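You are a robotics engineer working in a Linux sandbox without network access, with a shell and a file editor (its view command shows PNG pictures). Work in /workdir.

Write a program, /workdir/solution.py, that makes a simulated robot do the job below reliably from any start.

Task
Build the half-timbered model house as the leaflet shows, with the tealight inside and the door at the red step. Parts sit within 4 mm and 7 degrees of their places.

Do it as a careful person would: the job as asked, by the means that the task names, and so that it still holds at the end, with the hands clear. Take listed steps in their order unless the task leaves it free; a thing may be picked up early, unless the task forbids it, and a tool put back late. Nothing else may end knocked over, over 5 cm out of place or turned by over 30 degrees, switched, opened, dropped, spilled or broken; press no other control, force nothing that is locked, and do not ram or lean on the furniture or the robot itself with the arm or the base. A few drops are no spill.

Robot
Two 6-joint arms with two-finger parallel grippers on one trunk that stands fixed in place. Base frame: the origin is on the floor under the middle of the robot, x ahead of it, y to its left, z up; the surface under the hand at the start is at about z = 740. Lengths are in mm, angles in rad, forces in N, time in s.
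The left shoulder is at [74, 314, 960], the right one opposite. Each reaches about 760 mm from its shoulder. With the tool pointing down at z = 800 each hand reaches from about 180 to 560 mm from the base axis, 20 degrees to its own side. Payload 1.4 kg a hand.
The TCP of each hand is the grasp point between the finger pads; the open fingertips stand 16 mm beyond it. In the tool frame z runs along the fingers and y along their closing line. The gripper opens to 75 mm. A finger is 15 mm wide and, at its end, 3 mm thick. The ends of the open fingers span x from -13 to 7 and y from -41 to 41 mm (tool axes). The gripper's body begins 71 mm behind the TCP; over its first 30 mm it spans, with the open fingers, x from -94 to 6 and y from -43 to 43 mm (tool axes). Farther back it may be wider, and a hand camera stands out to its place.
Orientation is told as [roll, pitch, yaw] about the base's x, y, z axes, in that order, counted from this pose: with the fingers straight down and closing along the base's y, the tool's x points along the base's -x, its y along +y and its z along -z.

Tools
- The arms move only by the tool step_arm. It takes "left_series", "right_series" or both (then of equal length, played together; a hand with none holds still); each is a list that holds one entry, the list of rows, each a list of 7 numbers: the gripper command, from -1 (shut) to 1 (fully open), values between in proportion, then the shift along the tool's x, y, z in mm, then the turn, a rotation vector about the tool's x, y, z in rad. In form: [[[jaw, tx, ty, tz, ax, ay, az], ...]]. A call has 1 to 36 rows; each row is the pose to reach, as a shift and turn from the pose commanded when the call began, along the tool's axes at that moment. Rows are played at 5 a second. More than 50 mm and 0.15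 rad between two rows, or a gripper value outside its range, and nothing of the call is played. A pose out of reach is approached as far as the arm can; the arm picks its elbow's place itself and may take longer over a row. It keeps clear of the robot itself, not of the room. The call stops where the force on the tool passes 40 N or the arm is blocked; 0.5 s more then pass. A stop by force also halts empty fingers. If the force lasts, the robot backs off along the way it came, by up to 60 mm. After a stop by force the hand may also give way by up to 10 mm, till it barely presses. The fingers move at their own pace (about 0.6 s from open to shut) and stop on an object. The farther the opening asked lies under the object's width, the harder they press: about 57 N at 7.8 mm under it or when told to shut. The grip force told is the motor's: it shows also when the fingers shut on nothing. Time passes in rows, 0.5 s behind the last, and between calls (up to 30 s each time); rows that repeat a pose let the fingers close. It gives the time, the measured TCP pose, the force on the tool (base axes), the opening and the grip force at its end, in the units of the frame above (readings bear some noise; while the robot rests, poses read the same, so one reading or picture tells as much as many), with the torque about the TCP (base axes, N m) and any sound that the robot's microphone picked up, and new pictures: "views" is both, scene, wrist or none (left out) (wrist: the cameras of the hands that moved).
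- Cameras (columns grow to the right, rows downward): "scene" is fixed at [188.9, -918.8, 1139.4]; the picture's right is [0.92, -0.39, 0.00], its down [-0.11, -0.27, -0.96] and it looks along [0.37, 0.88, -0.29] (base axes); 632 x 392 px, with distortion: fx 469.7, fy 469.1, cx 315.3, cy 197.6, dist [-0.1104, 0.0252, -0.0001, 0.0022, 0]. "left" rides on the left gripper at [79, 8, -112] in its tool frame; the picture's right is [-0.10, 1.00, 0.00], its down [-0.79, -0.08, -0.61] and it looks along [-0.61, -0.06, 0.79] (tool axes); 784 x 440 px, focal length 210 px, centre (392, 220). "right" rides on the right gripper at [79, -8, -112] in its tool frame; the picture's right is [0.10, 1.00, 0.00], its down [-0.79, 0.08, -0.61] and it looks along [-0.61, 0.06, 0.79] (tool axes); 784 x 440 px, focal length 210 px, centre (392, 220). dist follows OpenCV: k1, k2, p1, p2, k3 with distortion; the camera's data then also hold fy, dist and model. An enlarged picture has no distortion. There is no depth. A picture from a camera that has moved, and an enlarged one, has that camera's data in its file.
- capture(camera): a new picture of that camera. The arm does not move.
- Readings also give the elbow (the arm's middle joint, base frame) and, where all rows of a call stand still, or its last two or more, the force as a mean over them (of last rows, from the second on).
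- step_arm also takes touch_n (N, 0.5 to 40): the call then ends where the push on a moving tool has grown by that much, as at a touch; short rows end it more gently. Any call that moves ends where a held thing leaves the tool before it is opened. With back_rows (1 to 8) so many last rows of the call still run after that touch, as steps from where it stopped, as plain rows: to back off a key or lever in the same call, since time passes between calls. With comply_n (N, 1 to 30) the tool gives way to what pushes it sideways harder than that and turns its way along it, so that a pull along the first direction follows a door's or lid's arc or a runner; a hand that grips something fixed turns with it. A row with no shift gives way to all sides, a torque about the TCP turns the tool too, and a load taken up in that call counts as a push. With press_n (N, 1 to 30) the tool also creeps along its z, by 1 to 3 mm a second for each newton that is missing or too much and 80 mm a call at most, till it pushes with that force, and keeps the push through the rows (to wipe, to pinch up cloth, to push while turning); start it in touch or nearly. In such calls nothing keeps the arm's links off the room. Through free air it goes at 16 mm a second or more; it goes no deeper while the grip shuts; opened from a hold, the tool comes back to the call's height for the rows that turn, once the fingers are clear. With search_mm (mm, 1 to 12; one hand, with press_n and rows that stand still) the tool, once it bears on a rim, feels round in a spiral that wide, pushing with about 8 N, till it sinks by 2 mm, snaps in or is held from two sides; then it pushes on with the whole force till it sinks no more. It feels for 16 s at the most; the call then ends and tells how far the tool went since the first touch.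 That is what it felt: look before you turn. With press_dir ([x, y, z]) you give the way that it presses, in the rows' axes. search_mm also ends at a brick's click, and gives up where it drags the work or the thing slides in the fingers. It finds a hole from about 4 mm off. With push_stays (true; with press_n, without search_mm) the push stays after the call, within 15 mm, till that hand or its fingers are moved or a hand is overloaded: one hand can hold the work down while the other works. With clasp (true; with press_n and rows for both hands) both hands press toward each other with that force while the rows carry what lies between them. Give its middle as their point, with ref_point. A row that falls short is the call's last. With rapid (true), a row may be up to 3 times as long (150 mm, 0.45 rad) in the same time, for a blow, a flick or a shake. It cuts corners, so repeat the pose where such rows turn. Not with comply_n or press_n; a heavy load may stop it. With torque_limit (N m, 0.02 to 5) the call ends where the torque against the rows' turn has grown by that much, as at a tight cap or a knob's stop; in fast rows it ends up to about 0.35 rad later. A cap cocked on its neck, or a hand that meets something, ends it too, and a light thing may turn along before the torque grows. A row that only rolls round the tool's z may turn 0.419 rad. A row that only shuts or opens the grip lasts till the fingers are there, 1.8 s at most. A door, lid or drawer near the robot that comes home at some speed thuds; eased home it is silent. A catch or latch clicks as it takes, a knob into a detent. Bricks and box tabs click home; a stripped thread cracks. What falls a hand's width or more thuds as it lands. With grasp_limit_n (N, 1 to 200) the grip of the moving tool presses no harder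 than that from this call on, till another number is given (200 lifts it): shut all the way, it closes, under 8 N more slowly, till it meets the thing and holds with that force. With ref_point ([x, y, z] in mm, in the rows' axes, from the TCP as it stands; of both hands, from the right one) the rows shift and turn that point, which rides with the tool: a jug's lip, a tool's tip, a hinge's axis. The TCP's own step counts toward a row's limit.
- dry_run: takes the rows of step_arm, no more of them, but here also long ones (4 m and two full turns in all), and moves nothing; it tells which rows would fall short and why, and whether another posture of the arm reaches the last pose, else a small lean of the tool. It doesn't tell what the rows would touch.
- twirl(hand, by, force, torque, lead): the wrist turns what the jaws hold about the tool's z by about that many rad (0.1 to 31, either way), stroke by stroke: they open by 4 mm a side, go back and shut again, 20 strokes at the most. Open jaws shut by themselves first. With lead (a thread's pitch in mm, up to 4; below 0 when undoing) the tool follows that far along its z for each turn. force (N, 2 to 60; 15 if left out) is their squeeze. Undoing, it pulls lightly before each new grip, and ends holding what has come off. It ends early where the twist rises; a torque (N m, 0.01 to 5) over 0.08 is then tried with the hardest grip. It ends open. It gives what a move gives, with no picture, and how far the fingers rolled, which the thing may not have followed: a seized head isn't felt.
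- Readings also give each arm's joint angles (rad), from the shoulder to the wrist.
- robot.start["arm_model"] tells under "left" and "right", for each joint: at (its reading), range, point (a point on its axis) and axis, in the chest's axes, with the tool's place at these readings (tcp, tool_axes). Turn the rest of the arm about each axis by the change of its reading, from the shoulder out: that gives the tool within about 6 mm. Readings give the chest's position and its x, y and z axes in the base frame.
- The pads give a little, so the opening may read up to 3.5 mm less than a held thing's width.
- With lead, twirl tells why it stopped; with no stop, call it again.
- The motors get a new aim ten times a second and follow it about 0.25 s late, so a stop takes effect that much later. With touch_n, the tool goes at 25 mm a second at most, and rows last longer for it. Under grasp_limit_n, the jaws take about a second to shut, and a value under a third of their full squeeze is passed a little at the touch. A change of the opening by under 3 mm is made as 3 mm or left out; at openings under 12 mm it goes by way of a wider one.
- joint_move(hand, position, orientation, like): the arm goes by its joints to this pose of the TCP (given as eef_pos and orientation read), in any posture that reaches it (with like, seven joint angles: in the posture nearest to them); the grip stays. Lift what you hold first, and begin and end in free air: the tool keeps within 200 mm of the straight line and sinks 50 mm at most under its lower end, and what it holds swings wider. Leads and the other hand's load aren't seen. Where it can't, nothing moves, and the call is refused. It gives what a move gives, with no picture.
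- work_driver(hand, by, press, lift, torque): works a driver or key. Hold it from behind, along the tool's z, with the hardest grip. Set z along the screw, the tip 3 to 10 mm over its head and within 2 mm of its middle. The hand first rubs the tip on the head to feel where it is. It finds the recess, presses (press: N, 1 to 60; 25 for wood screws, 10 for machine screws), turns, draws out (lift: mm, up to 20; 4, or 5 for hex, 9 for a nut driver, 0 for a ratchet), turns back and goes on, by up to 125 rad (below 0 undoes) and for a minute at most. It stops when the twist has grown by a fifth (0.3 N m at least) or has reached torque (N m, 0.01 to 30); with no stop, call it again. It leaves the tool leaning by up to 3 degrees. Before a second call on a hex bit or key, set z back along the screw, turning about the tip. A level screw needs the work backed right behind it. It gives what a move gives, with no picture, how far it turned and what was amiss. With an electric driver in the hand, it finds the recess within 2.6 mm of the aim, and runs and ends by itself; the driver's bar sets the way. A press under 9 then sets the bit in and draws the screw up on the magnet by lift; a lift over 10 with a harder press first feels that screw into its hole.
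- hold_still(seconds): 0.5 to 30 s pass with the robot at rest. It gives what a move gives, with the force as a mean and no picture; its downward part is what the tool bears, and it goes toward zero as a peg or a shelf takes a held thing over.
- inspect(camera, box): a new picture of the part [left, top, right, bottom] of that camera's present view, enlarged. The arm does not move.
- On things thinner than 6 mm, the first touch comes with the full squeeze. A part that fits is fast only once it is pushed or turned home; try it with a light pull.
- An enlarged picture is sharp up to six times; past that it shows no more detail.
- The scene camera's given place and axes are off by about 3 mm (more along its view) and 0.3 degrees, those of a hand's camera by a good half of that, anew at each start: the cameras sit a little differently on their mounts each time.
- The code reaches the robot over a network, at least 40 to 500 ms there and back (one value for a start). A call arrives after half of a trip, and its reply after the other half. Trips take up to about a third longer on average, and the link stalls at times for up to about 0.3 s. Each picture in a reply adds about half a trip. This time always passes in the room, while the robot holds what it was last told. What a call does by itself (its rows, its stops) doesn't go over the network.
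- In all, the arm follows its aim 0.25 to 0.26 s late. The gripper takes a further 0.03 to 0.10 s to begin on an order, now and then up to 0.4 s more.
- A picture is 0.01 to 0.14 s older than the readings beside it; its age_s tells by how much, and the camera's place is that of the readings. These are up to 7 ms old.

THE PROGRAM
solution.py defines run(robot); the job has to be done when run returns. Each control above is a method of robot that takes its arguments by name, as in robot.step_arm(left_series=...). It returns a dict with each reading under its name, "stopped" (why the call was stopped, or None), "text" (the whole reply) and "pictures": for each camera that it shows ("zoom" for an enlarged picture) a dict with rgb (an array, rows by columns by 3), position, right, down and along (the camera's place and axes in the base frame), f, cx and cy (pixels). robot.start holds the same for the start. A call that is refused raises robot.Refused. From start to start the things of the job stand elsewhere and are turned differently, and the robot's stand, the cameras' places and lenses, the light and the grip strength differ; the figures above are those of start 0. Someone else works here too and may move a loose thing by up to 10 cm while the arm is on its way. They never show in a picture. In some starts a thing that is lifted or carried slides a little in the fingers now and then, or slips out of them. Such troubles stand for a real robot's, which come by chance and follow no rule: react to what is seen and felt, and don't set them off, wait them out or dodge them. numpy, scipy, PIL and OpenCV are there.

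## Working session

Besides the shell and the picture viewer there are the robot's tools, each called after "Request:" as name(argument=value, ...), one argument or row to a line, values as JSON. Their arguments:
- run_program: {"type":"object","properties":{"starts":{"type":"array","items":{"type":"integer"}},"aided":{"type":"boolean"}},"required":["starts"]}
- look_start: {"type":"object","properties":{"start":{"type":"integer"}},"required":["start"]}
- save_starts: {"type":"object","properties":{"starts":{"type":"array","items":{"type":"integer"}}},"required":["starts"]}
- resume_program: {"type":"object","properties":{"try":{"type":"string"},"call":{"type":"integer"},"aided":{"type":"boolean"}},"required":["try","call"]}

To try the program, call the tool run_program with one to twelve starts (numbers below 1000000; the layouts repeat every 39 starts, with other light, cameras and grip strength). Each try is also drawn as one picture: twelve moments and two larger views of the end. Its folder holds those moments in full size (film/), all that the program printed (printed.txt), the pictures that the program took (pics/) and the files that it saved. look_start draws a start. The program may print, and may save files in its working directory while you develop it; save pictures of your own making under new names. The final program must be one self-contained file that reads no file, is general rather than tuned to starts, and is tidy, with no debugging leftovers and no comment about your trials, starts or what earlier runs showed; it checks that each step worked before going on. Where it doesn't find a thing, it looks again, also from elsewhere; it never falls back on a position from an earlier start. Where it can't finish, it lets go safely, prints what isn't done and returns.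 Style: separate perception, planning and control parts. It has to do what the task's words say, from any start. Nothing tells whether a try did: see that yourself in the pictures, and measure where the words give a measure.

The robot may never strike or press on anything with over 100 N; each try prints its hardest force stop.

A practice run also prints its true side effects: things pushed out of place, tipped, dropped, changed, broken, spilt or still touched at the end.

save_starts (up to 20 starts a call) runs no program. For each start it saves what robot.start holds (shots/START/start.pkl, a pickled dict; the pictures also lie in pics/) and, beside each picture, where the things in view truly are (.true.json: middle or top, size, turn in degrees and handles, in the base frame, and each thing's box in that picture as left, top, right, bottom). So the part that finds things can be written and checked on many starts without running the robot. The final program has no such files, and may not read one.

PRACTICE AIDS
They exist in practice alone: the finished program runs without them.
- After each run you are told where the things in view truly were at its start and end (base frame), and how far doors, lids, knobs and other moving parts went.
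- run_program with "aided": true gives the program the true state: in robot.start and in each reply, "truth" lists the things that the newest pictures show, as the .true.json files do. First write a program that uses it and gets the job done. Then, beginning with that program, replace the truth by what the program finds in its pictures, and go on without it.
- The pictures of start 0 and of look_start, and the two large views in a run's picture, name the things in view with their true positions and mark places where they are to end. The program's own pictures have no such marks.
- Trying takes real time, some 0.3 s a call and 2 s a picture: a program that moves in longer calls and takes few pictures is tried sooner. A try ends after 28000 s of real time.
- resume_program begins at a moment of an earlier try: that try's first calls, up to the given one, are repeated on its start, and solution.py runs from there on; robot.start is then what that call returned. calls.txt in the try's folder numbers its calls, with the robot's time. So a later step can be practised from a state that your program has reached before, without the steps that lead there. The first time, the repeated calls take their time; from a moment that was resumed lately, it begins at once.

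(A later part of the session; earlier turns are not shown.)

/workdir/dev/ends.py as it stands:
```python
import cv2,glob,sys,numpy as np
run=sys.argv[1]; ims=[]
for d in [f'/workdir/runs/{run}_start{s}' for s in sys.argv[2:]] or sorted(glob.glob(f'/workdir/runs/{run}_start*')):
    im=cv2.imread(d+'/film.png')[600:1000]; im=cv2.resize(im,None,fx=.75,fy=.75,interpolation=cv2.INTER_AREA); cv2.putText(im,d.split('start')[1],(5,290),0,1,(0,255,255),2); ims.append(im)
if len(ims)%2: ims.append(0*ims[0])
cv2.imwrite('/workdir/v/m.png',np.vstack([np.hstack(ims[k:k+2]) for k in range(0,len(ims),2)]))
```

Request:
run_program(
  starts=[188,166,189,174,182,159,178,183,191,161,171,180],
)

```text
start 188: the program ran to its end; ended at 1797 s after 931 calls; force stops 0; side effects: none; picture: runs/025_start188/film.png
truly, at the start (base frame, mm): house plinth middle [574.0, -99.0, 754.0], turned -88.0 degrees; electric tealight middle [761.0, -45.0, 756.0], turned 86.0 degrees; corner post middle [437.0, 398.0, 803.0], turned -5.0 degrees; corner post middle [489.0, 394.0, 803.0], turned -95.0 degrees; corner post middle [540.0, 389.0, 803.0], turned -5.0 degrees; corner post middle [432.0, 346.0, 803.0], turned -95.0 degrees; wall post middle [484.0, 342.0, 797.0], turned -5.0 degrees; wall post middle [536.0, 338.0, 797.0], turned -95.0 degrees; door panel middle [457.0, 197.0, 783.0], turned -84.0 degrees; window panel middle [469.0, 89.0, 783.0], turned -84.0 degrees; plaster panel middle [503.0, 202.0, 783.0], turned -84.0 degrees; plaster panel middle [515.0, 94.0, 783.0], turned -84.0 degrees; brick panel middle [549.0, 207.0, 783.0], turned -84.0 degrees; brick panel middle [560.0, 99.0, 783.0], turned -84.0 degrees; timber frame middle [380.0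, -74.0, 747.0], turned -84.0 degrees; house gable middle [720.0, -488.0, 777.0], turned 13.0 degrees
truly, at the end (base frame, mm): house plinth middle [316.0, 5.0, 754.0], turned -164.0 degrees; electric tealight middle [316.0, 6.0, 780.0], turned 170.0 degrees; corner post middle [257.0, -59.0, 810.0], turned 14.0 degrees; corner post middle [401.0, -17.0, 810.0], turned 106.0 degrees; corner post middle [231.0, 27.0, 810.0], turned -74.0 degrees; corner post middle [376.0, 69.0, 810.0], turned -162.0 degrees; wall post middle [303.0, 48.0, 804.0], turned 16.0 degrees; wall post middle [329.0, -38.0, 804.0], turned -164.0 degrees; door panel middle [339.0, 58.0, 803.0], turned 16.0 degrees; window panel middle [267.0, 38.0, 803.0], turned 16.0 degrees; plaster panel middle [293.0, -49.0, 803.0], turned 17.0 degrees; plaster panel middle [365.0, -28.0, 803.0], turned 17.0 degrees; brick panel middle [245.0, -16.0, 803.0], turned -73.0 degrees; timber frame middle [316.0, 5.0, 849.0], turned 16.0 degrees; house gable middle [244.0, -16.0, 894.0], turned -164.0 degrees; house gable middle [389.0, 27.0, 894.0], turned 17.0 degrees
built 20 t 1797 pics 280 cpu 333 1797s The house is built.

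start 166: the program ran to its end; ended at 1851 s after 990 calls; force stops 0; side effects: none; picture: runs/025_start166/film.png
truly, at the start (base frame, mm): house plinth middle [456.0, -92.0, 754.0], turned -95.0 degrees; electric tealight middle [578.0, 175.0, 756.0], turned 9.0 degrees; corner post middle [374.0, 419.0, 803.0], turned -34.0 degrees; corner post middle [417.0, 390.0, 803.0], turned -124.0 degrees; corner post middle [460.0, 360.0, 803.0], turned -34.0 degrees; corner post middle [344.0, 376.0, 803.0], turned -124.0 degrees; wall post middle [387.0, 346.0, 797.0], turned -34.0 degrees; wall post middle [431.0, 317.0, 797.0], turned -124.0 degrees; door panel middle [350.0, 201.0, 783.0], turned -85.0 degrees; window panel middle [358.0, 93.0, 783.0], turned -85.0 degrees; plaster panel middle [395.0, 204.0, 783.0], turned -85.0 degrees; plaster panel middle [404.0, 97.0, 783.0], turned -85.0 degrees; brick panel middle [441.0, 208.0, 783.0], turned -85.0 degrees; brick panel middle [450.0, 100.0, 783.0], turned -85.0 degrees; timber frame middle [261.0, -276.0, 747.0], turned 130.0 degrees; house gable middle [481.0, -445.0, 777.0], turned -88.0 degrees
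truly, at the end (base frame, mm): house plinth middle [348.0, -81.0, 754.0], turned -31.0 degrees; corner post middle [307.0, -4.0, 810.0], turned -121.0 degrees; corner post middle [389.0, -158.0, 810.0], turned 59.0 degrees; corner post middle [260.0, -81.0, 810.0], turned -29.0 degrees; corner post middle [435.0, -81.0, 810.0], turned 150.0 degrees; wall post middle [325.0, -120.0, 804.0], turned -31.0 degrees; door panel middle [293.0, -100.0, 803.0], turned -31.0 degrees; window panel middle [357.0, -139.0, 803.0], turned 149.0 degrees; plaster panel middle [338.0, -23.0, 803.0], turned -31.0 degrees; plaster panel middle [403.0, -62.0, 803.0], turned -31.0 degrees; brick panel middle [284.0, -42.0, 803.0], turned -121.0 degrees; brick panel middle [412.0, -119.0, 803.0], turned -121.0 degrees; timber frame middle [348.0, -81.0, 849.0], turned 149.0 degrees; house gable middle [412.0, -119.0, 894.0], turned -32.0 degrees; house gable middle [283.0, -42.0, 894.0], turned -30.0 degrees; ridge beam middle [348.0, -81.0, 936.0], turned -31.0 degrees
built 18 t 1851 pics 285 cpu 326  left arm stopped: out of reach. | 1747s left arm stopped: stopped in row 5 (left hand): the held thing left the tool; the commanded pose is now the measured one. | 1779s left arm stopped: out of reach. | 1824s left arm stopped: out of reach. | 1832s roof half has shifted in the fingers. | 1851s Not built in: roof half, chimney.

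start 189: the program ran to its end; ended at 1617 s after 713 calls; force stops 0; side effects: none; picture: runs/025_start189/film.png
truly, at the start (base frame, mm): house plinth middle [493.0, 10.0, 754.0], turned -97.0 degrees; electric tealight middle [647.0, 20.0, 756.0], turned 61.0 degrees; corner post middle [373.0, 447.0, 803.0], turned 21.0 degrees; corner post middle [421.0, 466.0, 803.0], turned -69.0 degrees; corner post middle [470.0, 485.0, 803.0], turned 21.0 degrees; corner post middle [391.0, 399.0, 803.0], turned -69.0 degrees; wall post middle [440.0, 418.0, 797.0], turned 21.0 degrees; wall post middle [488.0, 436.0, 797.0], turned -69.0 degrees; door panel middle [415.0, 297.0, 783.0], turned -90.0 degrees; window panel middle [416.0, 189.0, 783.0], turned -90.0 degrees; plaster panel middle [461.0, 297.0, 783.0], turned -90.0 degrees; plaster panel middle [462.0, 189.0, 783.0], turned -90.0 degrees; brick panel middle [507.0, 298.0, 783.0], turned -90.0 degrees; brick panel middle [508.0, 190.0, 783.0], turned -90.0 degrees; timber frame middle [464.0, -249.0, 747.0], turned -88.0 degrees; house gable middle [446.0, -426.0, 777.0], turned -95.0 degrees
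truly, at the end (base frame, mm): house plinth middle [390.0, 5.0, 754.0], turned -13.0 degrees; corner post middle [327.0, 66.0, 810.0], turned -103.0 degrees; corner post middle [473.0, 33.0, 810.0], turned 168.0 degrees; corner post middle [453.0, -55.0, 810.0], turned 76.0 degrees; corner post middle [307.0, -22.0, 810.0], turned -13.0 degrees; wall post middle [380.0, -39.0, 804.0], turned -13.0 degrees; wall post middle [400.0, 49.0, 804.0], turned 167.0 degrees; door panel middle [344.0, -31.0, 803.0], turned -13.0 degrees; window panel middle [417.0, -47.0, 803.0], turned -13.0 degrees; plaster panel middle [364.0, 58.0, 803.0], turned -13.0 degrees; plaster panel middle [436.0, 41.0, 803.0], turned -12.0 degrees; brick panel middle [464.0, -12.0, 803.0], turned -103.0 degrees; brick panel middle [317.0, 22.0, 803.0], turned -103.0 degrees; timber frame middle [390.0, 5.0, 849.0], turned -13.0 degrees; house gable middle [317.0, 23.0, 894.0], turned -13.0 degrees; house gable middle [464.0, -11.0, 894.0], turned 167.0 degrees
built 20 t 1617 pics 224 cpu 276 1371s right arm stopped: stopped in row 8 (right hand): the held thing left the tool; the commanded pose is now the measured one. | 1617s The house is built.

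start 174: the program ran to its end; ended at 1383 s after 715 calls; force stops 0; side effects: none; picture: runs/025_start174/film.png
truly, at the start (base frame, mm): house plinth middle [470.0, 110.0, 754.0], turned -90.0 degrees; electric tealight middle [605.0, 379.0, 756.0], turned -160.0 degrees; corner post middle [333.0, 560.0, 803.0], turned 8.0 degrees; corner post middle [385.0, 567.0, 803.0], turned -82.0 degrees; corner post middle [436.0, 574.0, 803.0], turned 8.0 degrees; corner post middle [340.0, 508.0, 803.0], turned -82.0 degrees; wall post middle [391.0, 515.0, 797.0], turned 8.0 degrees; wall post middle [443.0, 522.0, 797.0], turned -82.0 degrees; door panel middle [429.0, 406.0, 783.0], turned -84.0 degrees; window panel middle [441.0, 299.0, 783.0], turned -84.0 degrees; plaster panel middle [474.0, 411.0, 783.0], turned -84.0 degrees; plaster panel middle [486.0, 304.0, 783.0], turned -84.0 degrees; brick panel middle [520.0, 417.0, 783.0], turned -84.0 degrees; brick panel middle [532.0, 309.0, 783.0], turned -84.0 degrees; timber frame middle [318.0, -203.0, 747.0], turned 174.0 degrees; house gable middle [494.0, -371.0, 777.0], turned 120.0 degrees
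truly, at the end (base frame, mm): house plinth middle [360.0, 154.0, 754.0], turned -58.0 degrees; corner post middle [282.0, 194.0, 810.0], turned -59.0 degrees; corner post middle [438.0, 115.0, 810.0], turned 123.0 degrees; corner post middle [361.0, 67.0, 810.0], turned 32.0 degrees; corner post middle [358.0, 241.0, 810.0], turned -147.0 degrees; wall post middle [322.0, 130.0, 804.0], turned -58.0 degrees; wall post middle [398.0, 178.0, 804.0], turned 122.0 degrees; door panel middle [302.0, 162.0, 803.0], turned 122.0 degrees; window panel middle [341.0, 98.0, 803.0], turned -58.0 degrees; plaster panel middle [417.0, 146.0, 803.0], turned 122.0 degrees; brick panel middle [320.0, 217.0, 803.0], turned -149.0 degrees; brick panel middle [400.0, 91.0, 803.0], turned 32.0 degrees; timber frame middle [360.0, 154.0, 849.0], turned 122.0 degrees; house gable middle [400.0, 91.0, 894.0], turned 122.0 degrees; house gable middle [321.0, 218.0, 894.0], turned -58.0 degrees; ridge beam middle [361.0, 154.0, 936.0], turned 122.0 degrees
built 20 t 1383 pics 241 cpu 273 1383s The house is built.

start 182: the program ran to its end; ended at 1865 s after 978 calls; force stops 0; side effects: none; picture: runs/025_start182/film.png
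truly, at the start (base frame, mm): house plinth middle [509.0, -26.0, 754.0], turned -92.0 degrees; electric tealight middle [675.0, 189.0, 756.0], turned -20.0 degrees; corner post middle [367.0, 390.0, 803.0], turned 2.0 degrees; corner post middle [419.0, 392.0, 803.0], turned -88.0 degrees; corner post middle [471.0, 394.0, 803.0], turned 2.0 degrees; corner post middle [369.0, 338.0, 803.0], turned -88.0 degrees; wall post middle [421.0, 340.0, 797.0], turned 2.0 degrees; wall post middle [473.0, 342.0, 797.0], turned -88.0 degrees; door panel middle [489.0, 254.0, 783.0], turned -90.0 degrees; window panel middle [489.0, 146.0, 783.0], turned -90.0 degrees; plaster panel middle [535.0, 254.0, 783.0], turned -90.0 degrees; plaster panel middle [535.0, 146.0, 783.0], turned -90.0 degrees; brick panel middle [581.0, 254.0, 783.0], turned -90.0 degrees; brick panel middle [581.0, 146.0, 783.0], turned -90.0 degrees; timber frame middle [401.0, -208.0, 747.0], turned -178.0 degrees; house gable middle [543.0, -348.0, 777.0], turned -174.0 degrees
truly, at the end (base frame, mm): house plinth middle [322.0, 109.0, 754.0], turned -172.0 degrees; corner post middle [391.0, 163.0, 810.0], turned -172.0 degrees; corner post middle [403.0, 74.0, 810.0], turned 98.0 degrees; corner post middle [242.0, 143.0, 810.0], turned -82.0 degrees; corner post middle [254.0, 54.0, 810.0], turned 8.0 degrees; wall post middle [328.0, 64.0, 804.0], turned 8.0 degrees; window panel middle [279.0, 149.0, 803.0], turned 8.0 degrees; plaster panel middle [365.0, 69.0, 803.0], turned 8.0 degrees; plaster panel middle [291.0, 59.0, 803.0], turned 7.0 degrees; brick panel middle [248.0, 99.0, 803.0], turned -82.0 degrees; brick panel middle [397.0, 119.0, 803.0], turned -82.0 degrees; timber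 frame middle [322.0, 108.0, 849.0], turned -172.0 degrees; house gable middle [249.0, 99.0, 894.0], turned 8.0 degrees; house gable middle [398.0, 119.0, 894.0], turned 8.0 degrees; ridge beam middle [324.0, 109.0, 936.0], turned 8.0 degrees; roof half middle [331.0, 59.0, 910.0], turned 8.0 degrees
built 20 t 1864 pics 314 cpu 350 484s tealight doesn't go into its place. | 620s tealight doesn't go into its place. | 1089s left arm can't reach that far. | 1659s left arm can't reach that far. | 1864s The house is built.

start 159: the program ran to its end; ended at 1295 s after 654 calls; force stops 0; side effects: none; picture: runs/025_start159/film.png
truly, at the start (base frame, mm): house plinth middle [420.0, 5.0, 754.0], turned -84.0 degrees; electric tealight middle [670.0, 74.0, 756.0], turned -133.0 degrees; corner post middle [281.0, 412.0, 803.0], turned -16.0 degrees; corner post middle [331.0, 398.0, 803.0], turned -106.0 degrees; corner post middle [381.0, 384.0, 803.0], turned -16.0 degrees; corner post middle [267.0, 362.0, 803.0], turned -106.0 degrees; wall post middle [317.0, 348.0, 797.0], turned -16.0 degrees; wall post middle [367.0, 334.0, 797.0], turned -106.0 degrees; door panel middle [454.0, 294.0, 783.0], turned -92.0 degrees; window panel middle [451.0, 186.0, 783.0], turned -92.0 degrees; plaster panel middle [500.0, 293.0, 783.0], turned -92.0 degrees; plaster panel middle [497.0, 185.0, 783.0], turned -92.0 degrees; brick panel middle [546.0, 291.0, 783.0], turned -92.0 degrees; brick panel middle [543.0, 183.0, 783.0], turned -92.0 degrees; timber frame middle [418.0, -215.0, 747.0], turned 33.0 degrees; house gable middle [391.0, -388.0, 777.0], turned -44.0 degrees
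truly, at the end (base frame, mm): house plinth middle [339.0, 67.0, 754.0], turned -58.0 degrees; corner post middle [338.0, 154.0, 810.0], turned -149.0 degrees; corner post middle [417.0, 26.0, 810.0], turned 121.0 degrees; corner post middle [340.0, -21.0, 810.0], turned 32.0 degrees; corner post middle [261.0, 108.0, 810.0], turned -59.0 degrees; wall post middle [301.0, 43.0, 804.0], turned -58.0 degrees; wall post middle [378.0, 90.0, 804.0], turned -58.0 degrees; door panel middle [281.0, 76.0, 803.0], turned 122.0 degrees; window panel middle [320.0, 10.0, 803.0], turned -59.0 degrees; plaster panel middle [397.0, 59.0, 803.0], turned -59.0 degrees; brick panel middle [300.0, 130.0, 803.0], turned -149.0 degrees; brick panel middle [378.0, 3.0, 803.0], turned 32.0 degrees; timber frame middle [339.0, 66.0, 849.0], turned 121.0 degrees; house gable middle [300.0, 131.0, 894.0], turned -58.0 degrees; house gable middle [379.0, 3.0, 894.0], turned -58.0 degrees; ridge beam middle [340.0, 67.0, 936.0], turned -58.0 degrees
built 20 t 1295 pics 221 cpu 246 961s gable has shifted in the fingers. | 1176s roof half isn't where it was. | 1295s The house is built.

start 178: the program ran to its end; ended at 2081 s after 936 calls; force stops 0; side effects: none; picture: runs/025_start178/film.png
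truly, at the start (base frame, mm): house plinth middle [369.0, -99.0, 754.0], turned -35.0 degrees; electric tealight middle [703.0, 69.0, 756.0], turned -132.0 degrees; corner post middle [319.0, 389.0, 803.0], turned -21.0 degrees; corner post middle [367.0, 370.0, 803.0], turned -111.0 degrees; corner post middle [416.0, 351.0, 803.0], turned -21.0 degrees; corner post middle [300.0, 340.0, 803.0], turned -111.0 degrees; wall post middle [349.0, 322.0, 797.0], turned -21.0 degrees; wall post middle [397.0, 303.0, 797.0], turned -111.0 degrees; door panel middle [388.0, 194.0, 783.0], turned -80.0 degrees; window panel middle [408.0, 88.0, 783.0], turned -80.0 degrees; plaster panel middle [434.0, 202.0, 783.0], turned -80.0 degrees; plaster panel middle [453.0, 96.0, 783.0], turned -80.0 degrees; brick panel middle [479.0, 211.0, 783.0], turned -80.0 degrees; brick panel middle [498.0, 104.0, 783.0], turned -80.0 degrees; timber frame middle [331.0, -378.0, 747.0], turned -68.0 degrees; house gable middle [606.0, -446.0, 777.0], turned 164.0 degrees
truly, at the end (base frame, mm): house plinth middle [371.0, -69.0, 754.0], turned -20.0 degrees; electric tealight middle [372.0, -70.0, 780.0], turned -143.0 degrees; corner post middle [427.0, -137.0, 810.0], turned 70.0 degrees; corner post middle [458.0, -52.0, 810.0], turned 160.0 degrees; corner post middle [286.0, -85.0, 810.0], turned -20.0 degrees; corner post middle [317.0, -1.0, 810.0], turned -110.0 degrees; wall post middle [387.0, -27.0, 804.0], turned -20.0 degrees; wall post middle [356.0, -111.0, 804.0], turned 159.0 degrees; door panel middle [322.0, -98.0, 803.0], turned -20.0 degrees; window panel middle [392.0, -125.0, 803.0], turned -19.0 degrees; plaster panel middle [352.0, -14.0, 803.0], turned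 -21.0 degrees; plaster panel middle [421.0, -40.0, 803.0], turned -20.0 degrees; brick panel middle [442.0, -94.0, 803.0], turned -110.0 degrees; brick panel middle [302.0, -43.0, 803.0], turned -110.0 degrees; timber frame middle [372.0, -69.0, 849.0], turned -20.0 degrees; house gable middle [301.0, -43.0, 894.0], turned 160.0 degrees
built 18 t 2081 pics 326 cpu 415  | 1764s roof half isn't where it was. | 1823s roof half isn't where it was. | 1847s roof half isn't where it was. | 1888s roof half isn't where it was. | 1965s roof half isn't where it was. | 2049s roof half isn't where it was. | 2075s Setback: there is no way to build the roof half in. | 2081s Not built in: roof half, chimney.

start 183: the program ran to its end; ended at 1167 s after 587 calls; force stops 0; side effects: none; picture: runs/025_start183/film.png
truly, at the start (base frame, mm): house plinth middle [371.0, 53.0, 754.0], turned 158.0 degrees; electric tealight middle [631.0, 241.0, 756.0], turned 157.0 degrees; corner post middle [401.0, 506.0, 803.0], turned 7.0 degrees; corner post middle [453.0, 513.0, 803.0], turned -83.0 degrees; corner post middle [505.0, 519.0, 803.0], turned 7.0 degrees; corner post middle [408.0, 454.0, 803.0], turned -83.0 degrees; wall post middle [460.0, 461.0, 797.0], turned 7.0 degrees; wall post middle [511.0, 468.0, 797.0], turned -83.0 degrees; door panel middle [417.0, 361.0, 783.0], turned -92.0 degrees; window panel middle [414.0, 254.0, 783.0], turned -92.0 degrees; plaster panel middle [463.0, 360.0, 783.0], turned -92.0 degrees; plaster panel middle [460.0, 252.0, 783.0], turned -92.0 degrees; brick panel middle [509.0, 359.0, 783.0], turned -92.0 degrees; brick panel middle [506.0, 251.0, 783.0], turned -92.0 degrees; timber frame middle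 [349.0, -178.0, 747.0], turned -59.0 degrees; house gable middle [313.0, -410.0, 777.0], turned 149.0 degrees
truly, at the end (base frame, mm): house plinth middle [331.0, 77.0, 754.0], turned 170.0 degrees; corner post middle [266.0, 135.0, 810.0], turned -100.0 degrees; corner post middle [413.0, 107.0, 810.0], turned 170.0 degrees; corner post middle [249.0, 46.0, 810.0], turned -11.0 degrees; corner post middle [396.0, 19.0, 810.0], turned 79.0 degrees; wall post middle [339.0, 121.0, 804.0], turned 170.0 degrees; wall post middle [323.0, 32.0, 804.0], turned 169.0 degrees; door panel middle [375.0, 114.0, 803.0], turned 169.0 degrees; window panel middle [302.0, 128.0, 803.0], turned -11.0 degrees; plaster panel middle [359.0, 25.0, 803.0], turned 170.0 degrees; plaster panel middle [286.0, 39.0, 803.0], turned -11.0 degrees; brick panel middle [257.0, 91.0, 803.0], turned -101.0 degrees; timber frame middle [330.0, 76.0, 849.0], turned -11.0 degrees; house gable middle [458.0, 14.0, 748.0], turned -55.0 degrees; house gable middle [258.0, 91.0, 894.0], turned -10.0 degrees; ridge beam middle [570.0, 132.0, 758.0], turned -87.0 degrees
built 15 t 1167 pics 211 cpu 238 e is no way to build the gable in. | 1136s Setback: there is no way to build the gable in. | 1136s Setback: there is no way to build the gable in. | 1136s Setback: there is no way to build the gable in. | 1136s Setback: there is no way to build the gable in. | 1167s Not built in: gable, ridge beam, roof half, roof half, chimney.

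start 191: the program ran to its end; ended at 1283 s after 681 calls; force stops 0; side effects: none; picture: runs/025_start191/film.png
truly, at the start (base frame, mm): house plinth middle [427.0, 25.0, 754.0], turned -18.0 degrees; electric tealight middle [649.0, 195.0, 756.0], turned 51.0 degrees; corner post middle [401.0, 480.0, 803.0], turned 3.0 degrees; corner post middle [453.0, 483.0, 803.0], turned -87.0 degrees; corner post middle [505.0, 486.0, 803.0], turned 3.0 degrees; corner post middle [404.0, 428.0, 803.0], turned -87.0 degrees; wall post middle [456.0, 431.0, 797.0], turned 3.0 degrees; wall post middle [508.0, 434.0, 797.0], turned -87.0 degrees; door panel middle [415.0, 300.0, 783.0], turned -80.0 degrees; window panel middle [433.0, 193.0, 783.0], turned -80.0 degrees; plaster panel middle [460.0, 308.0, 783.0], turned -80.0 degrees; plaster panel middle [478.0, 201.0, 783.0], turned -80.0 degrees; brick panel middle [506.0, 315.0, 783.0], turned -80.0 degrees; brick panel middle [524.0, 209.0, 783.0], turned -80.0 degrees; timber frame middle [374.0, -182.0, 747.0], turned 162.0 degrees; house gable middle [361.0, -451.0, 777.0], turned -75.0 degrees
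truly, at the end (base frame, mm): house plinth middle [365.0, 31.0, 754.0], turned -7.0 degrees; corner post middle [296.0, 84.0, 810.0], turned -97.0 degrees; corner post middle [435.0, -23.0, 810.0], turned 83.0 degrees; corner post middle [285.0, -5.0, 810.0], turned -6.0 degrees; corner post middle [445.0, 67.0, 810.0], turned 174.0 degrees; wall post middle [370.0, 75.0, 804.0], turned 173.0 degrees; wall post middle [360.0, -14.0, 804.0], turned 173.0 degrees; door panel middle [323.0, -9.0, 803.0], turned -7.0 degrees; window panel middle [398.0, -19.0, 803.0], turned -7.0 degrees; plaster panel middle [333.0, 79.0, 803.0], turned -7.0 degrees; plaster panel middle [407.0, 71.0, 803.0], turned -7.0 degrees; brick panel middle [290.0, 40.0, 803.0], turned -96.0 degrees; timber frame middle [365.0, 30.0, 849.0], turned 173.0 degrees; house gable middle [441.0, 23.0, 894.0], turned -6.0 degrees; house gable middle [291.0, 40.0, 894.0], turned -7.0 degrees; ridge beam middle [365.0, 32.0, 936.0], turned -7.0 degrees
built 20 t 1283 pics 232 cpu 246 1283s The house is built.

start 161: the program ran to its end; ended at 1264 s after 675 calls; force stops 0; side effects: none; picture: runs/025_start161/film.png
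truly, at the start (base frame, mm): house plinth middle [353.0, 12.0, 754.0], turned 72.0 degrees; electric tealight middle [500.0, 72.0, 756.0], turned -165.0 degrees; corner post middle [274.0, 458.0, 803.0], turned -11.0 degrees; corner post middle [325.0, 448.0, 803.0], turned -101.0 degrees; corner post middle [376.0, 438.0, 803.0], turned -11.0 degrees; corner post middle [264.0, 407.0, 803.0], turned -101.0 degrees; wall post middle [315.0, 397.0, 797.0], turned -11.0 degrees; wall post middle [366.0, 387.0, 797.0], turned -101.0 degrees; door panel middle [445.0, 313.0, 783.0], turned -92.0 degrees; window panel middle [442.0, 205.0, 783.0], turned -92.0 degrees; plaster panel middle [491.0, 312.0, 783.0], turned -92.0 degrees; plaster panel middle [488.0, 204.0, 783.0], turned -92.0 degrees; brick panel middle [537.0, 311.0, 783.0], turned -92.0 degrees; brick panel middle [534.0, 203.0, 783.0], turned -92.0 degrees; timber frame middle [340.0, -253.0, 747.0], turned -14.0 degrees; house gable middle [444.0, -388.0, 777.0], turned -93.0 degrees
truly, at the end (base frame, mm): house plinth middle [339.0, 21.0, 754.0], turned 14.0 degrees; electric tealight middle [340.0, 20.0, 780.0], turned -173.0 degrees; corner post middle [277.0, -41.0, 810.0], turned 14.0 degrees; corner post middle [423.0, -5.0, 810.0], turned 103.0 degrees; corner post middle [256.0, 47.0, 810.0], turned -76.0 degrees; corner post middle [402.0, 82.0, 810.0], turned -166.0 degrees; wall post middle [329.0, 64.0, 804.0], turned -167.0 degrees; wall post middle [350.0, -23.0, 804.0], turned -166.0 degrees; door panel middle [313.0, -32.0, 803.0], turned 13.0 degrees; window panel middle [386.0, -14.0, 803.0], turned 13.0 degrees; plaster panel middle [293.0, 55.0, 803.0], turned 13.0 degrees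; plaster panel middle [365.0, 73.0, 803.0], turned 14.0 degrees; brick panel middle [266.0, 3.0, 803.0], turned 103.0 degrees; timber frame middle [339.0, 20.0, 849.0], turned 14.0 degrees; house gable middle [267.0, 2.0, 894.0], turned 14.0 degrees; house gable middle [413.0, 38.0, 894.0], turned 14.0 degrees
built 20 t 1264 pics 231 cpu 261 1264s The house is built.

start 171: the program ran to its end; ended at 1233 s after 690 calls; force stops 0; side effects: none; picture: runs/025_start171/film.png
truly, at the start (base frame, mm): house plinth middle [467.0, 19.0, 754.0], turned -91.0 degrees; electric tealight middle [608.0, 61.0, 756.0], turned 80.0 degrees; corner post middle [363.0, 478.0, 803.0], turned 7.0 degrees; corner post middle [415.0, 484.0, 803.0], turned -83.0 degrees; corner post middle [466.0, 490.0, 803.0], turned 7.0 degrees; corner post middle [369.0, 426.0, 803.0], turned -83.0 degrees; wall post middle [421.0, 432.0, 797.0], turned 7.0 degrees; wall post middle [472.0, 439.0, 797.0], turned -83.0 degrees; door panel middle [453.0, 302.0, 783.0], turned -88.0 degrees; window panel middle [456.0, 194.0, 783.0], turned -88.0 degrees; plaster panel middle [499.0, 303.0, 783.0], turned -88.0 degrees; plaster panel middle [502.0, 195.0, 783.0], turned -88.0 degrees; brick panel middle [545.0, 304.0, 783.0], turned -88.0 degrees; brick panel middle [548.0, 196.0, 783.0], turned -88.0 degrees; timber frame middle [412.0, -228.0, 747.0], turned 150.0 degrees; house gable middle [483.0, -388.0, 777.0], turned -104.0 degrees
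truly, at the end (base frame, mm): house plinth middle [336.0, 89.0, 754.0], turned -60.0 degrees; corner post middle [335.0, 2.0, 810.0], turned 30.0 degrees; corner post middle [259.0, 132.0, 810.0], turned -59.0 degrees; corner post middle [337.0, 177.0, 810.0], turned -150.0 degrees; corner post middle [413.0, 47.0, 810.0], turned 120.0 degrees; wall post middle [375.0, 112.0, 804.0], turned -60.0 degrees; wall post middle [297.0, 67.0, 804.0], turned 120.0 degrees; door panel middle [279.0, 99.0, 803.0], turned -60.0 degrees; window panel middle [317.0, 34.0, 803.0], turned -60.0 degrees; plaster panel middle [356.0, 144.0, 803.0], turned -60.0 degrees; plaster panel middle [394.0, 80.0, 803.0], turned -59.0 degrees; brick panel middle [298.0, 154.0, 803.0], turned 30.0 degrees; brick panel middle [374.0, 24.0, 803.0], turned 31.0 degrees; timber frame middle [335.0, 89.0, 849.0], turned 120.0 degrees; house gable middle [298.0, 156.0, 894.0], turned -60.0 degrees; house gable middle [374.0, 25.0, 894.0], turned -60.0 degrees
built 20 t 1233 pics 243 cpu 274 1123s right arm stopped: stopped in row 5 (right hand): the held thing left the tool; the commanded pose is now the measured one. | 1233s The house is built.

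start 180: the program ran to its end; ended at 1306 s after 641 calls; force stops 0; side effects: none; picture: runs/025_start180/film.png
truly, at the start (base frame, mm): house plinth middle [399.0, 154.0, 754.0], turned 177.0 degrees; electric tealight middle [630.0, 167.0, 756.0], turned 44.0 degrees; corner post middle [319.0, 576.0, 803.0], turned -11.0 degrees; corner post middle [370.0, 566.0, 803.0], turned -101.0 degrees; corner post middle [421.0, 557.0, 803.0], turned -11.0 degrees; corner post middle [309.0, 525.0, 803.0], turned -101.0 degrees; wall post middle [360.0, 515.0, 797.0], turned -11.0 degrees; wall post middle [411.0, 506.0, 797.0], turned -101.0 degrees; door panel middle [459.0, 410.0, 783.0], turned -91.0 degrees; window panel middle [456.0, 302.0, 783.0], turned -91.0 degrees; plaster panel middle [505.0, 409.0, 783.0], turned -91.0 degrees; plaster panel middle [502.0, 301.0, 783.0], turned -91.0 degrees; brick panel middle [551.0, 408.0, 783.0], turned -91.0 degrees; brick panel middle [548.0, 300.0, 783.0], turned -91.0 degrees; timber frame middle [342.0, -102.0, 747.0], turned -98.0 degrees; house gable middle [604.0, -378.0, 777.0], turned 14.0 degrees
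truly, at the end (base frame, mm): house plinth middle [343.0, 140.0, 754.0], turned 177.0 degrees; corner post middle [420.0, 187.0, 811.0], turned 177.0 degrees; corner post middle [270.0, 189.0, 810.0], turned -93.0 degrees; corner post middle [265.0, 96.0, 810.0], turned -3.0 degrees; corner post middle [415.0, 85.0, 811.0], turned 87.0 degrees; wall post middle [340.0, 91.0, 805.0], turned -4.0 degrees; wall post middle [345.0, 184.0, 804.0], turned 177.0 degrees; door panel middle [457.0, 413.0, 783.0], turned -91.0 degrees; window panel middle [455.0, 305.0, 783.0], turned -91.0 degrees; plaster panel middle [302.0, 94.0, 803.0], turned 176.0 degrees; plaster panel middle [377.0, 89.0, 803.0], turned 176.0 degrees; brick panel middle [416.0, 139.0, 807.0], turned 85.0 degrees; brick panel middle [547.0, 305.0, 783.0], turned -91.0 degrees; timber frame middle [342.0, -102.0, 747.0], turned -98.0 degrees; house gable middle [604.0, -378.0, 777.0], turned 14.0 degrees; house gable middle [365.0, -324.0, 777.0], turned 154.0 degrees
built 10 t 1306 pics 222 cpu 207 inth isn't where it was. | 992s plinth isn't where it was. | 1062s plinth isn't where it was. | 1084s plinth isn't where it was. | 1098s plinth isn't where it was. | 1181s plinth isn't where it was. | 1306s Not built in: brick panel, window panel, door panel, timber frame, gable, gable, ridge beam, roof half, roof half, chimney.
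```

```bash
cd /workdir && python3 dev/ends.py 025
```

```text
(no output)
```

View /workdir/v/m.png

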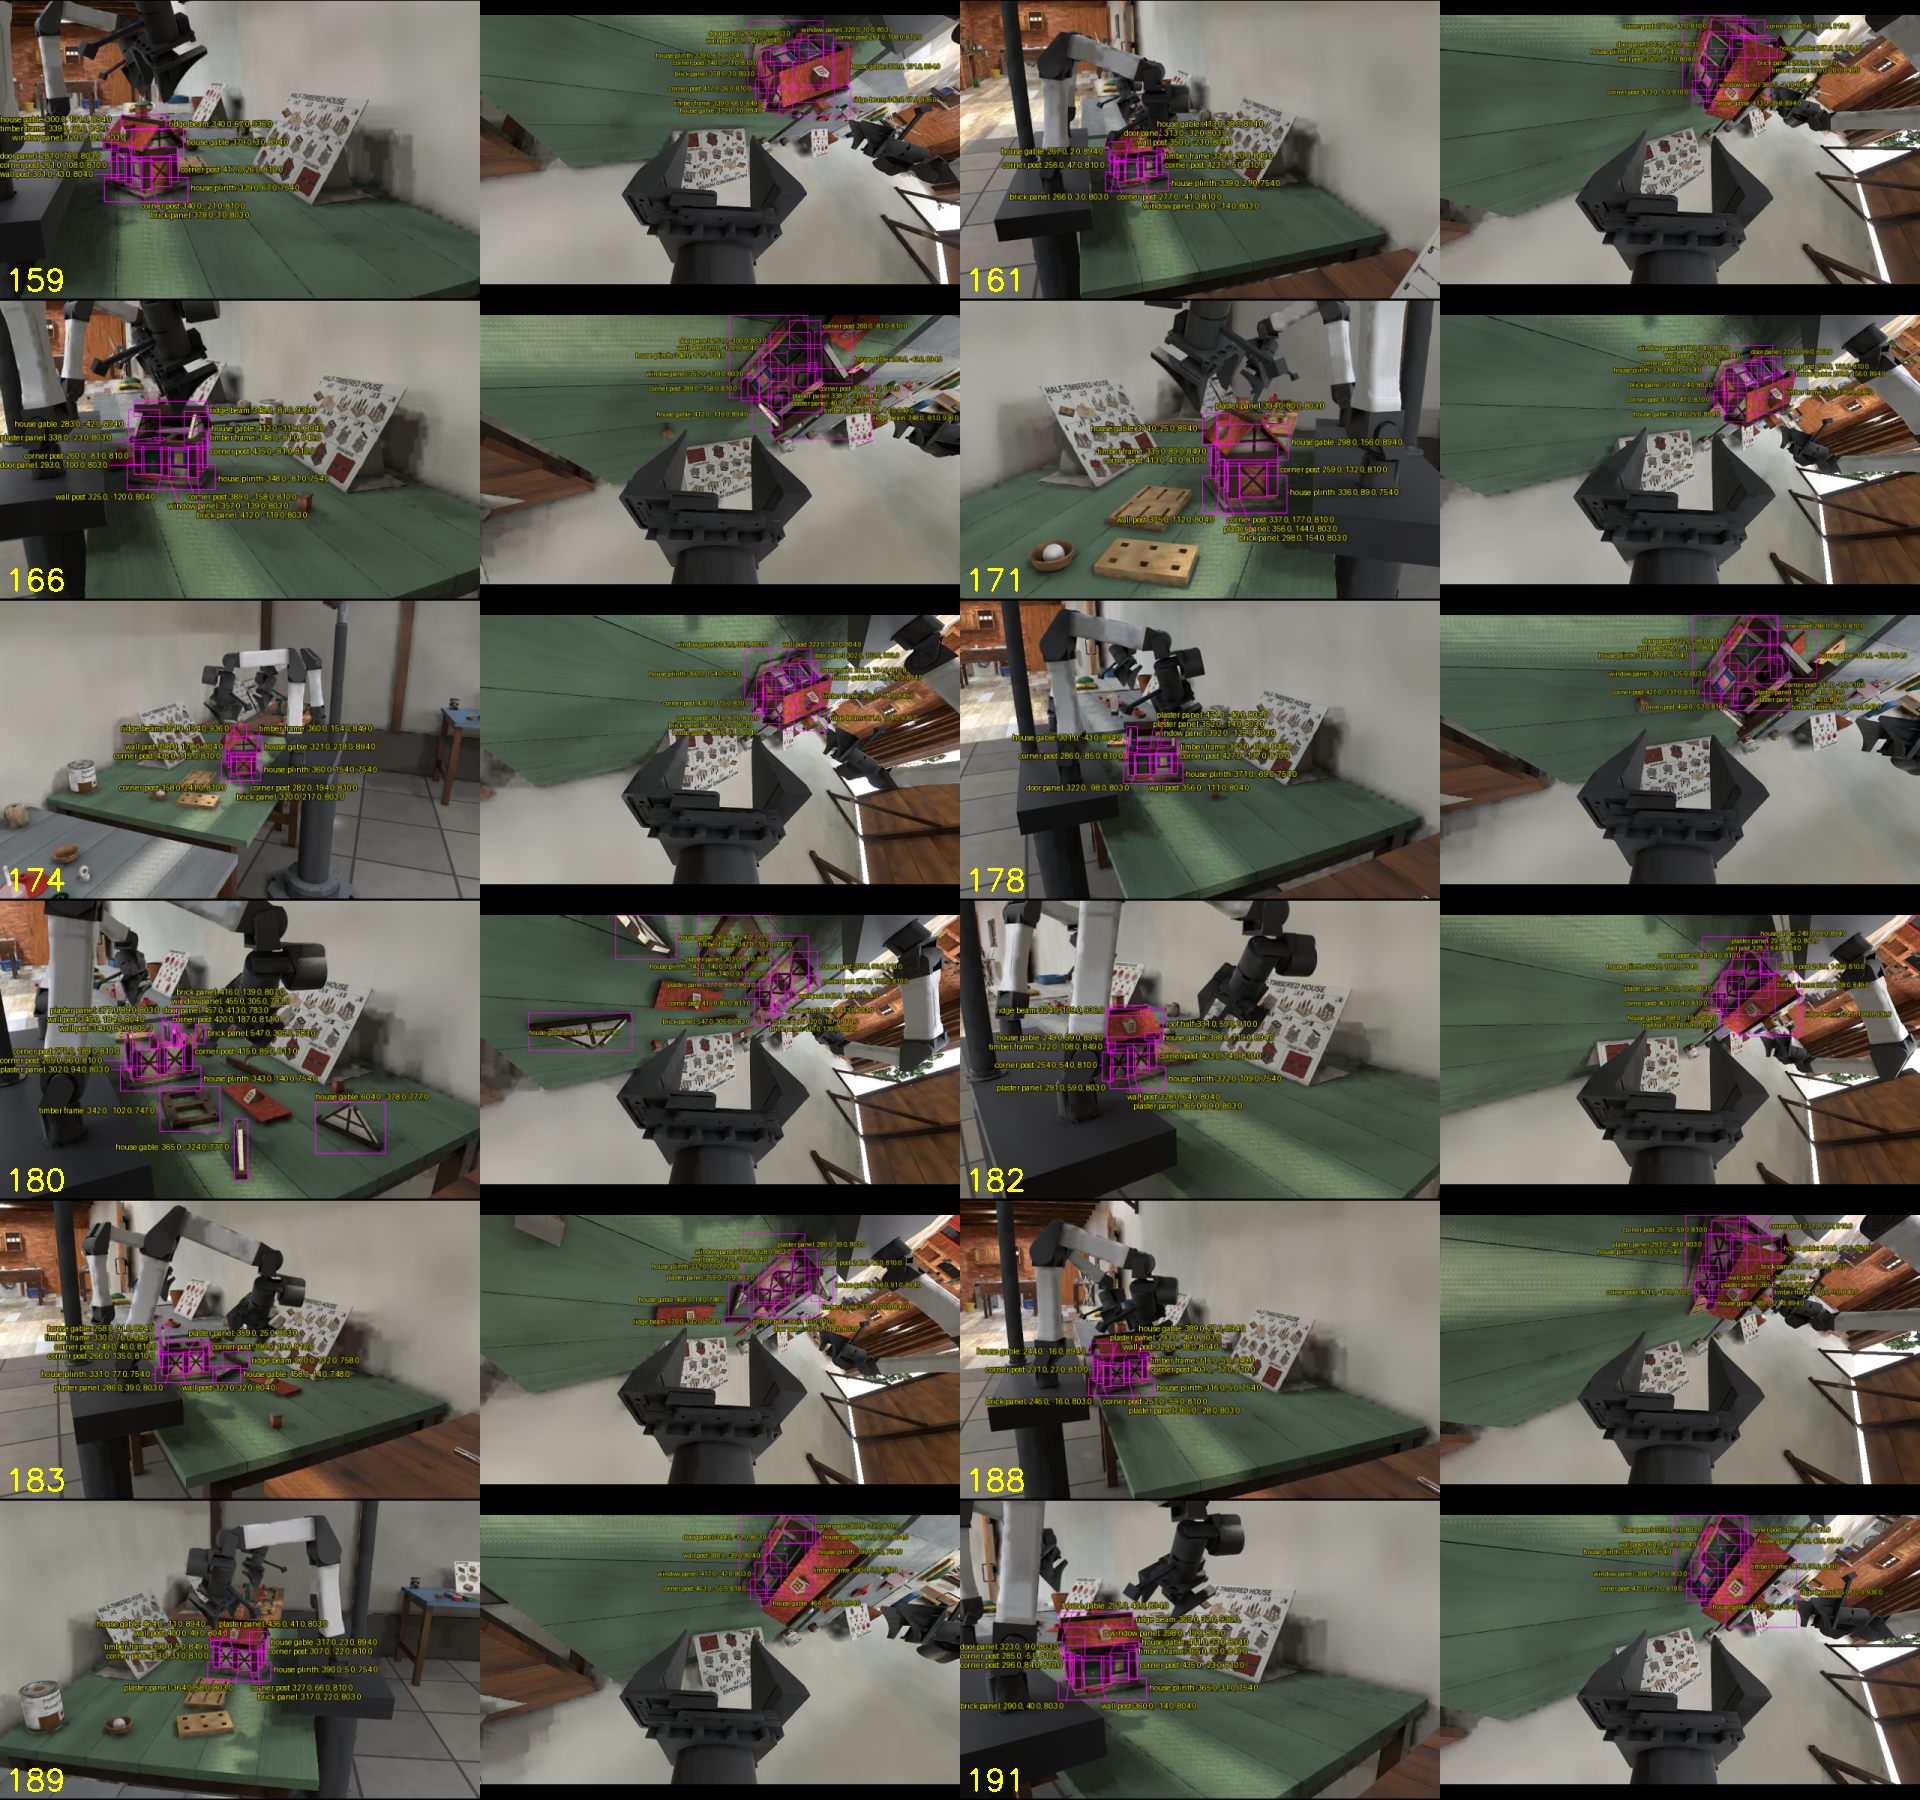

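```bash
cd /workdir && for s in 166 178; do echo == $s; grep -E "SHOVE|TAKE|SET|PRINT|SEARCH|FOUND|STOPPED|DONE|SOUND" runs/025_start$s/trace.txt | awk '/ridge/{f=1} f' | cut -c1-140 | uniq -f2 | tail -n 62; done
```

```text
== 166
1331.7 c708 TAKE roof half right (547,-304,745 y11) cost 2.4 lean 55 slack 0 grip [0.0 -4.7 19.0] cpu 245
1341.5 c711 PRINT Setback: the roof half isn't where it was.
1341.5 c711 SEARCH roof half (547,-304,745 y11)
1341.5 c713 FOUND roof half (627,-259,745 y14) up [-0.0 -0.0 1.0]
1341.5 c713 TAKE roof half right (627,-259,745 y14) cost 4.7 lean 50 slack 15 grip [0.0 -4.7 19.0] cpu 248
1360.5 c723 SET roof half (379,-49,900 y149) cost 0.7 lean 5 
1389.6 c737 DONE roof half [0.9 0.7 0.2][-0.1 0.1 0.2]
1389.6 c737 SHOVE roof half left (774,181,745 y38) -> (708,188,745 y10) lean 40
1425.1 c752 SHOVED (710,193,745 y20) off [2 4] 10
1425.1 c752 SHOVE roof half left (710,193,745 y20) -> (631,163,745 y20) lean 30
1449.8 c765 SHOVED (637,162,745 y22) off [6 -1] 2
1449.8 c765 TAKE roof half left (637,162,745 y22) cost 1.4 lean 45 slack 0 grip [0.0 -4.7 19.0] cpu 274
1468.4 c774 SET roof half (550,271,745 y85) cost 0.1 lean 45 REST
1481.6 c781 DONE roof half [1.6 -2.6 0.0][0.0 0.0 -0.7]
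1481.6 c781 TAKE roof half left (553,272,745 y84) cost 0.1 lean 10 slack 0 grip [0.0 -4.7 16.5] cpu 277
1499.2 c791 SET roof half (258,152,745 y83) cost 0.7 lean 10 REST
1507.0 c796 PRINT Setback: the left arm stopped: out of reach.
1507.0 c796 SET roof half (560,314,745 y92) cost 0.1 lean 10 REST
1523.7 c804 DONE roof half [-3.1 2.0 0.0][0.0 0.0 -0.2]
1523.7 c804 TAKE roof half left (558,311,745 y92) cost 0.1 lean 10 slack 0 grip [0.0 -4.7 16.5] cpu 281
1540.0 c814 SET roof half (271,188,745 y92) cost 0.8 lean 10 REST
1549.4 c819 PRINT Setback: the left arm stopped: out of reach.
1549.4 c819 SET roof half (552,234,745 y90) cost 0.1 lean 10 REST
1565.8 c828 DONE roof half [-0.6 -0.2 0.0][0.0 0.0 -0.2]
1565.8 c828 TAKE roof half left (552,233,745 y89) cost 0.1 lean 10 slack 0 grip [0.0 -4.7 16.5] cpu 286
1579.5 c837 SET roof half (259,152,745 y84) cost 0.7 lean 10 REST
1589.6 c842 PRINT Setback: the left arm stopped: out of reach.
1589.6 c842 SET roof half (536,216,745 y97) cost 0.1 lean 10 REST
1606.3 c851 DONE roof half [-1.4 0.1 0.0][0.0 0.0 -0.2]
1606.3 c851 TAKE roof half left (536,215,745 y97) cost 0.1 lean 10 slack 0 grip [0.0 -4.7 16.5] cpu 291
1620.7 c860 SET roof half (264,176,745 y79) cost 0.8 lean 10 REST
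1631.2 c866 PRINT Setback: the left arm stopped: out of reach.
1631.2 c866 SET roof half (558,321,745 y88) cost 0.1 lean 10 REST
1648.4 c874 DONE roof half [-0.5 -5.5 0.0][0.0 0.0 -0.1]
1648.4 c874 TAKE roof half left (564,320,745 y88) cost 0.1 lean 10 slack 0 grip [0.0 -4.7 16.5] cpu 297
1661.8 c883 SET roof half (269,176,745 y89) cost 0.8 lean 10 REST
1671.9 c889 PRINT Setback: the left arm stopped: out of reach.
1671.9 c889 SET roof half (551,251,745 y86) cost 0.1 lean 10 REST
1688.7 c898 DONE roof half [-0.6 -0.7 0.0][0.0 0.0 -0.0]
1688.7 c898 TAKE roof half left (552,250,745 y86) cost 0.1 lean 10 slack 0 grip [0.0 -4.7 16.5] cpu 302
1704.4 c908 SET roof half (260,159,745 y83) cost 0.8 lean 10 REST
1714.9 c914 PRINT Setback: the left arm stopped: out of reach.
1714.9 c914 SET roof half (553,267,745 y87) cost 0.1 lean 10 REST
1730.7 c922 DONE roof half [-1.2 -1.6 0.0][0.0 0.0 -0.1]
1730.7 c922 TAKE roof half left (555,266,745 y87) cost 0.1 lean 10 slack 0 grip [0.0 -4.7 16.5] cpu 307
1744.9 c931 STOPPED stopped in row 5 (left hand): the held thing left the tool; the commanded pose is now the measured one
1747.2 c933 PRINT Setback: the left arm stopped: stopped in row 5 (left hand): the held thing left the tool; the commanded pose is now the m
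1747.2 c933 SEARCH roof half (556,264,772 y87)
1749.6 c937 FOUND roof half (555,265,745 y87) up [0.0 0.0 1.0]
1749.6 c937 TAKE roof half left (555,265,745 y87) cost 0.1 lean 10 slack 0 grip [0.0 -4.7 16.5] cpu 311
1768.3 c947 SET roof half (269,165,745 y85) cost 0.7 lean 10 REST
1779.1 c953 PRINT Setback: the left arm stopped: out of reach.
1779.1 c953 SET roof half (558,360,745 y97) cost 0.1 lean 10 REST
1796.6 c961 DONE roof half [0.4 0.9 0.0][0.0 0.0 -0.1]
1796.6 c961 TAKE roof half left (558,360,745 y97) cost 0.1 lean 10 slack 0 grip [0.0 -4.7 16.5] cpu 319
1812.0 c970 SET roof half (245,124,745 y82) cost 0.7 lean 10 REST
1823.7 c976 PRINT Setback: the left arm stopped: out of reach.
1823.7 c976 SET roof half (547,418,745 y105) cost 0.1 lean 10 REST
1832.3 c980 PRINT Setback: the roof half has shifted in the fingers.
1832.3 c980 SET roof half (249,130,745 y81) cost 0.1 lean 2 REST
1848.0 c987 DONE roof half [-0.5 0.2 0.0][0.0 0.0 -0.3]
1850.9 c988 PRINT Not built in: roof half, chimney.
== 178
1280.2 c631 TAKE ridge beam right (582,16,746 y73) cost 0.8 lean 40 slack 0 grip [0.0 0.0 12.0] cpu 218
1307.0 c642 SET ridge beam (367,-68,923 y-19) cost 0.3 lean 40 
1343.8 c660 DONE ridge beam [0.4 1.2 0.1][0.1 0.3 0.2]
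1343.8 c660 TAKE roof half right (664,-210,745 y-81) cost 1.0 lean 30 slack 0 grip [0.0 -4.7 19.0] cpu 234
1368.1 c669 SET roof half (294,123,745 y-21) cost 0.4 lean 30 REST
1386.3 c676 DONE roof half [0.8 3.1 0.0][0.0 0.0 -0.1]
1386.3 c676 TAKE roof half left (296,125,745 y-21) cost 0.1 lean 10 slack 0 grip [0.0 -4.7 16.5] cpu 236
1404.2 c684 SET roof half (380,-31,899 y160) cost 0.2 lean 35 
1406.3 c685 STOPPED stopped in row 6 (left hand): the held thing left the tool; the commanded pose is now the measured one
1406.3 c685 PRINT Setback: the left arm stopped: stopped in row 6 (left hand): the held thing left the tool; the commanded pose is now the m
1406.3 c685 SEARCH roof half (398,141,936 y-30)
1464.9 c707 FOUND roof half (671,275,745 y-154) up [-0.0 -0.0 1.0]
1464.9 c707 TAKE roof half left (671,275,745 y-154) cost 4.4 lean 45 slack 15 grip [0.0 -4.7 19.0] cpu 259
1487.1 c718 SET roof half (503,373,745 y-80) cost 0.1 lean 45 REST
1501.4 c725 DONE roof half [-0.3 3.5 0.0][0.0 0.0 -0.1]
1501.4 c725 TAKE roof half left (507,374,745 y-80) cost 0.1 lean 0 slack 0 grip [0.0 -4.7 16.5] cpu 260
1517.3 c734 SET roof half (380,-31,899 y160) cost 0.3 lean 45 
1550.8 c749 DONE roof half [-0.7 -0.4 0.6][0.6 -0.2 -0.0]
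1550.8 c749 SHOVE roof half left (748,235,745 y-154) -> (725,172,745 y-126) lean 30
1575.1 c754 PRINT Setback: the roof half isn't where it was.
1575.1 c754 SEARCH roof half (748,235,745 y-154)
1633.6 c778 FOUND roof half (269,177,745 y161) up [-0.0 0.0 1.0]
1633.6 c778 TAKE roof half left (269,177,745 y161) cost 0.2 lean 10 slack 0 grip [0.0 -4.7 16.5] cpu 296
1649.0 c781 PRINT Setback: the roof half isn't where it was.
1649.0 c781 SEARCH roof half (269,177,745 y161)
1649.0 c783 FOUND roof half (315,89,745 y61) up [-0.0 0.0 1.0]
1649.0 c783 SHOVE roof half left (315,89,745 y61) -> (334,124,745 y61) lean 0
1668.2 c785 PRINT Setback: the roof half isn't where it was.
1668.2 c785 SEARCH roof half (315,89,745 y61)
1763.6 c815 FOUND roof half (0,0,-5000 y0) up [0.0 0.0 1.0]
1763.6 c815 PRINT Setback: the roof half isn't where it was.
1763.6 c815 SEARCH roof half (0,0,-5000 y0)
1823.1 c835 FOUND roof half (0,0,-5000 y0) up [0.0 0.0 1.0]
1823.1 c835 PRINT Setback: the roof half isn't where it was.
1823.1 c835 SEARCH roof half (0,0,-5000 y0)
1836.5 c840 FOUND roof half (791,-210,745 y87) up [-0.0 -0.0 1.0]
1836.5 c840 SHOVE roof half right (791,-210,745 y87) -> (742,-256,745 y59) lean 58
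1847.0 c843 PRINT Setback: the roof half isn't where it was.
1847.0 c843 SEARCH roof half (791,-210,745 y87)
1877.7 c859 FOUND roof half (784,-270,745 y88) up [0.0 0.0 1.0]
1877.7 c859 SHOVE roof half right (784,-270,745 y88) -> (735,-278,745 y51) lean 55
1888.5 c863 PRINT Setback: the roof half isn't where it was.
1888.5 c863 SEARCH roof half (784,-270,745 y88)
1951.6 c892 FOUND roof half (281,173,745 y161) up [-0.0 0.0 1.0]
1951.6 c892 TAKE roof half left (281,173,745 y161) cost 0.1 lean 0 slack 0 grip [0.0 -4.7 16.5] cpu 384
1965.0 c895 PRINT Setback: the roof half isn't where it was.
1965.0 c895 SEARCH roof half (281,173,745 y161)
2049.1 c925 FOUND roof half (0,0,-5000 y0) up [0.0 0.0 1.0]
2049.1 c925 PRINT Setback: the roof half isn't where it was.
2049.1 c925 SEARCH roof half (0,0,-5000 y0)
2074.9 c935 FOUND roof half (863,406,745 y-83) up [-0.0 -0.0 1.0]
2074.9 c935 PRINT Setback: there is no way to build the roof half in.
2081.2 c936 PRINT Not built in: roof half, chimney.
```

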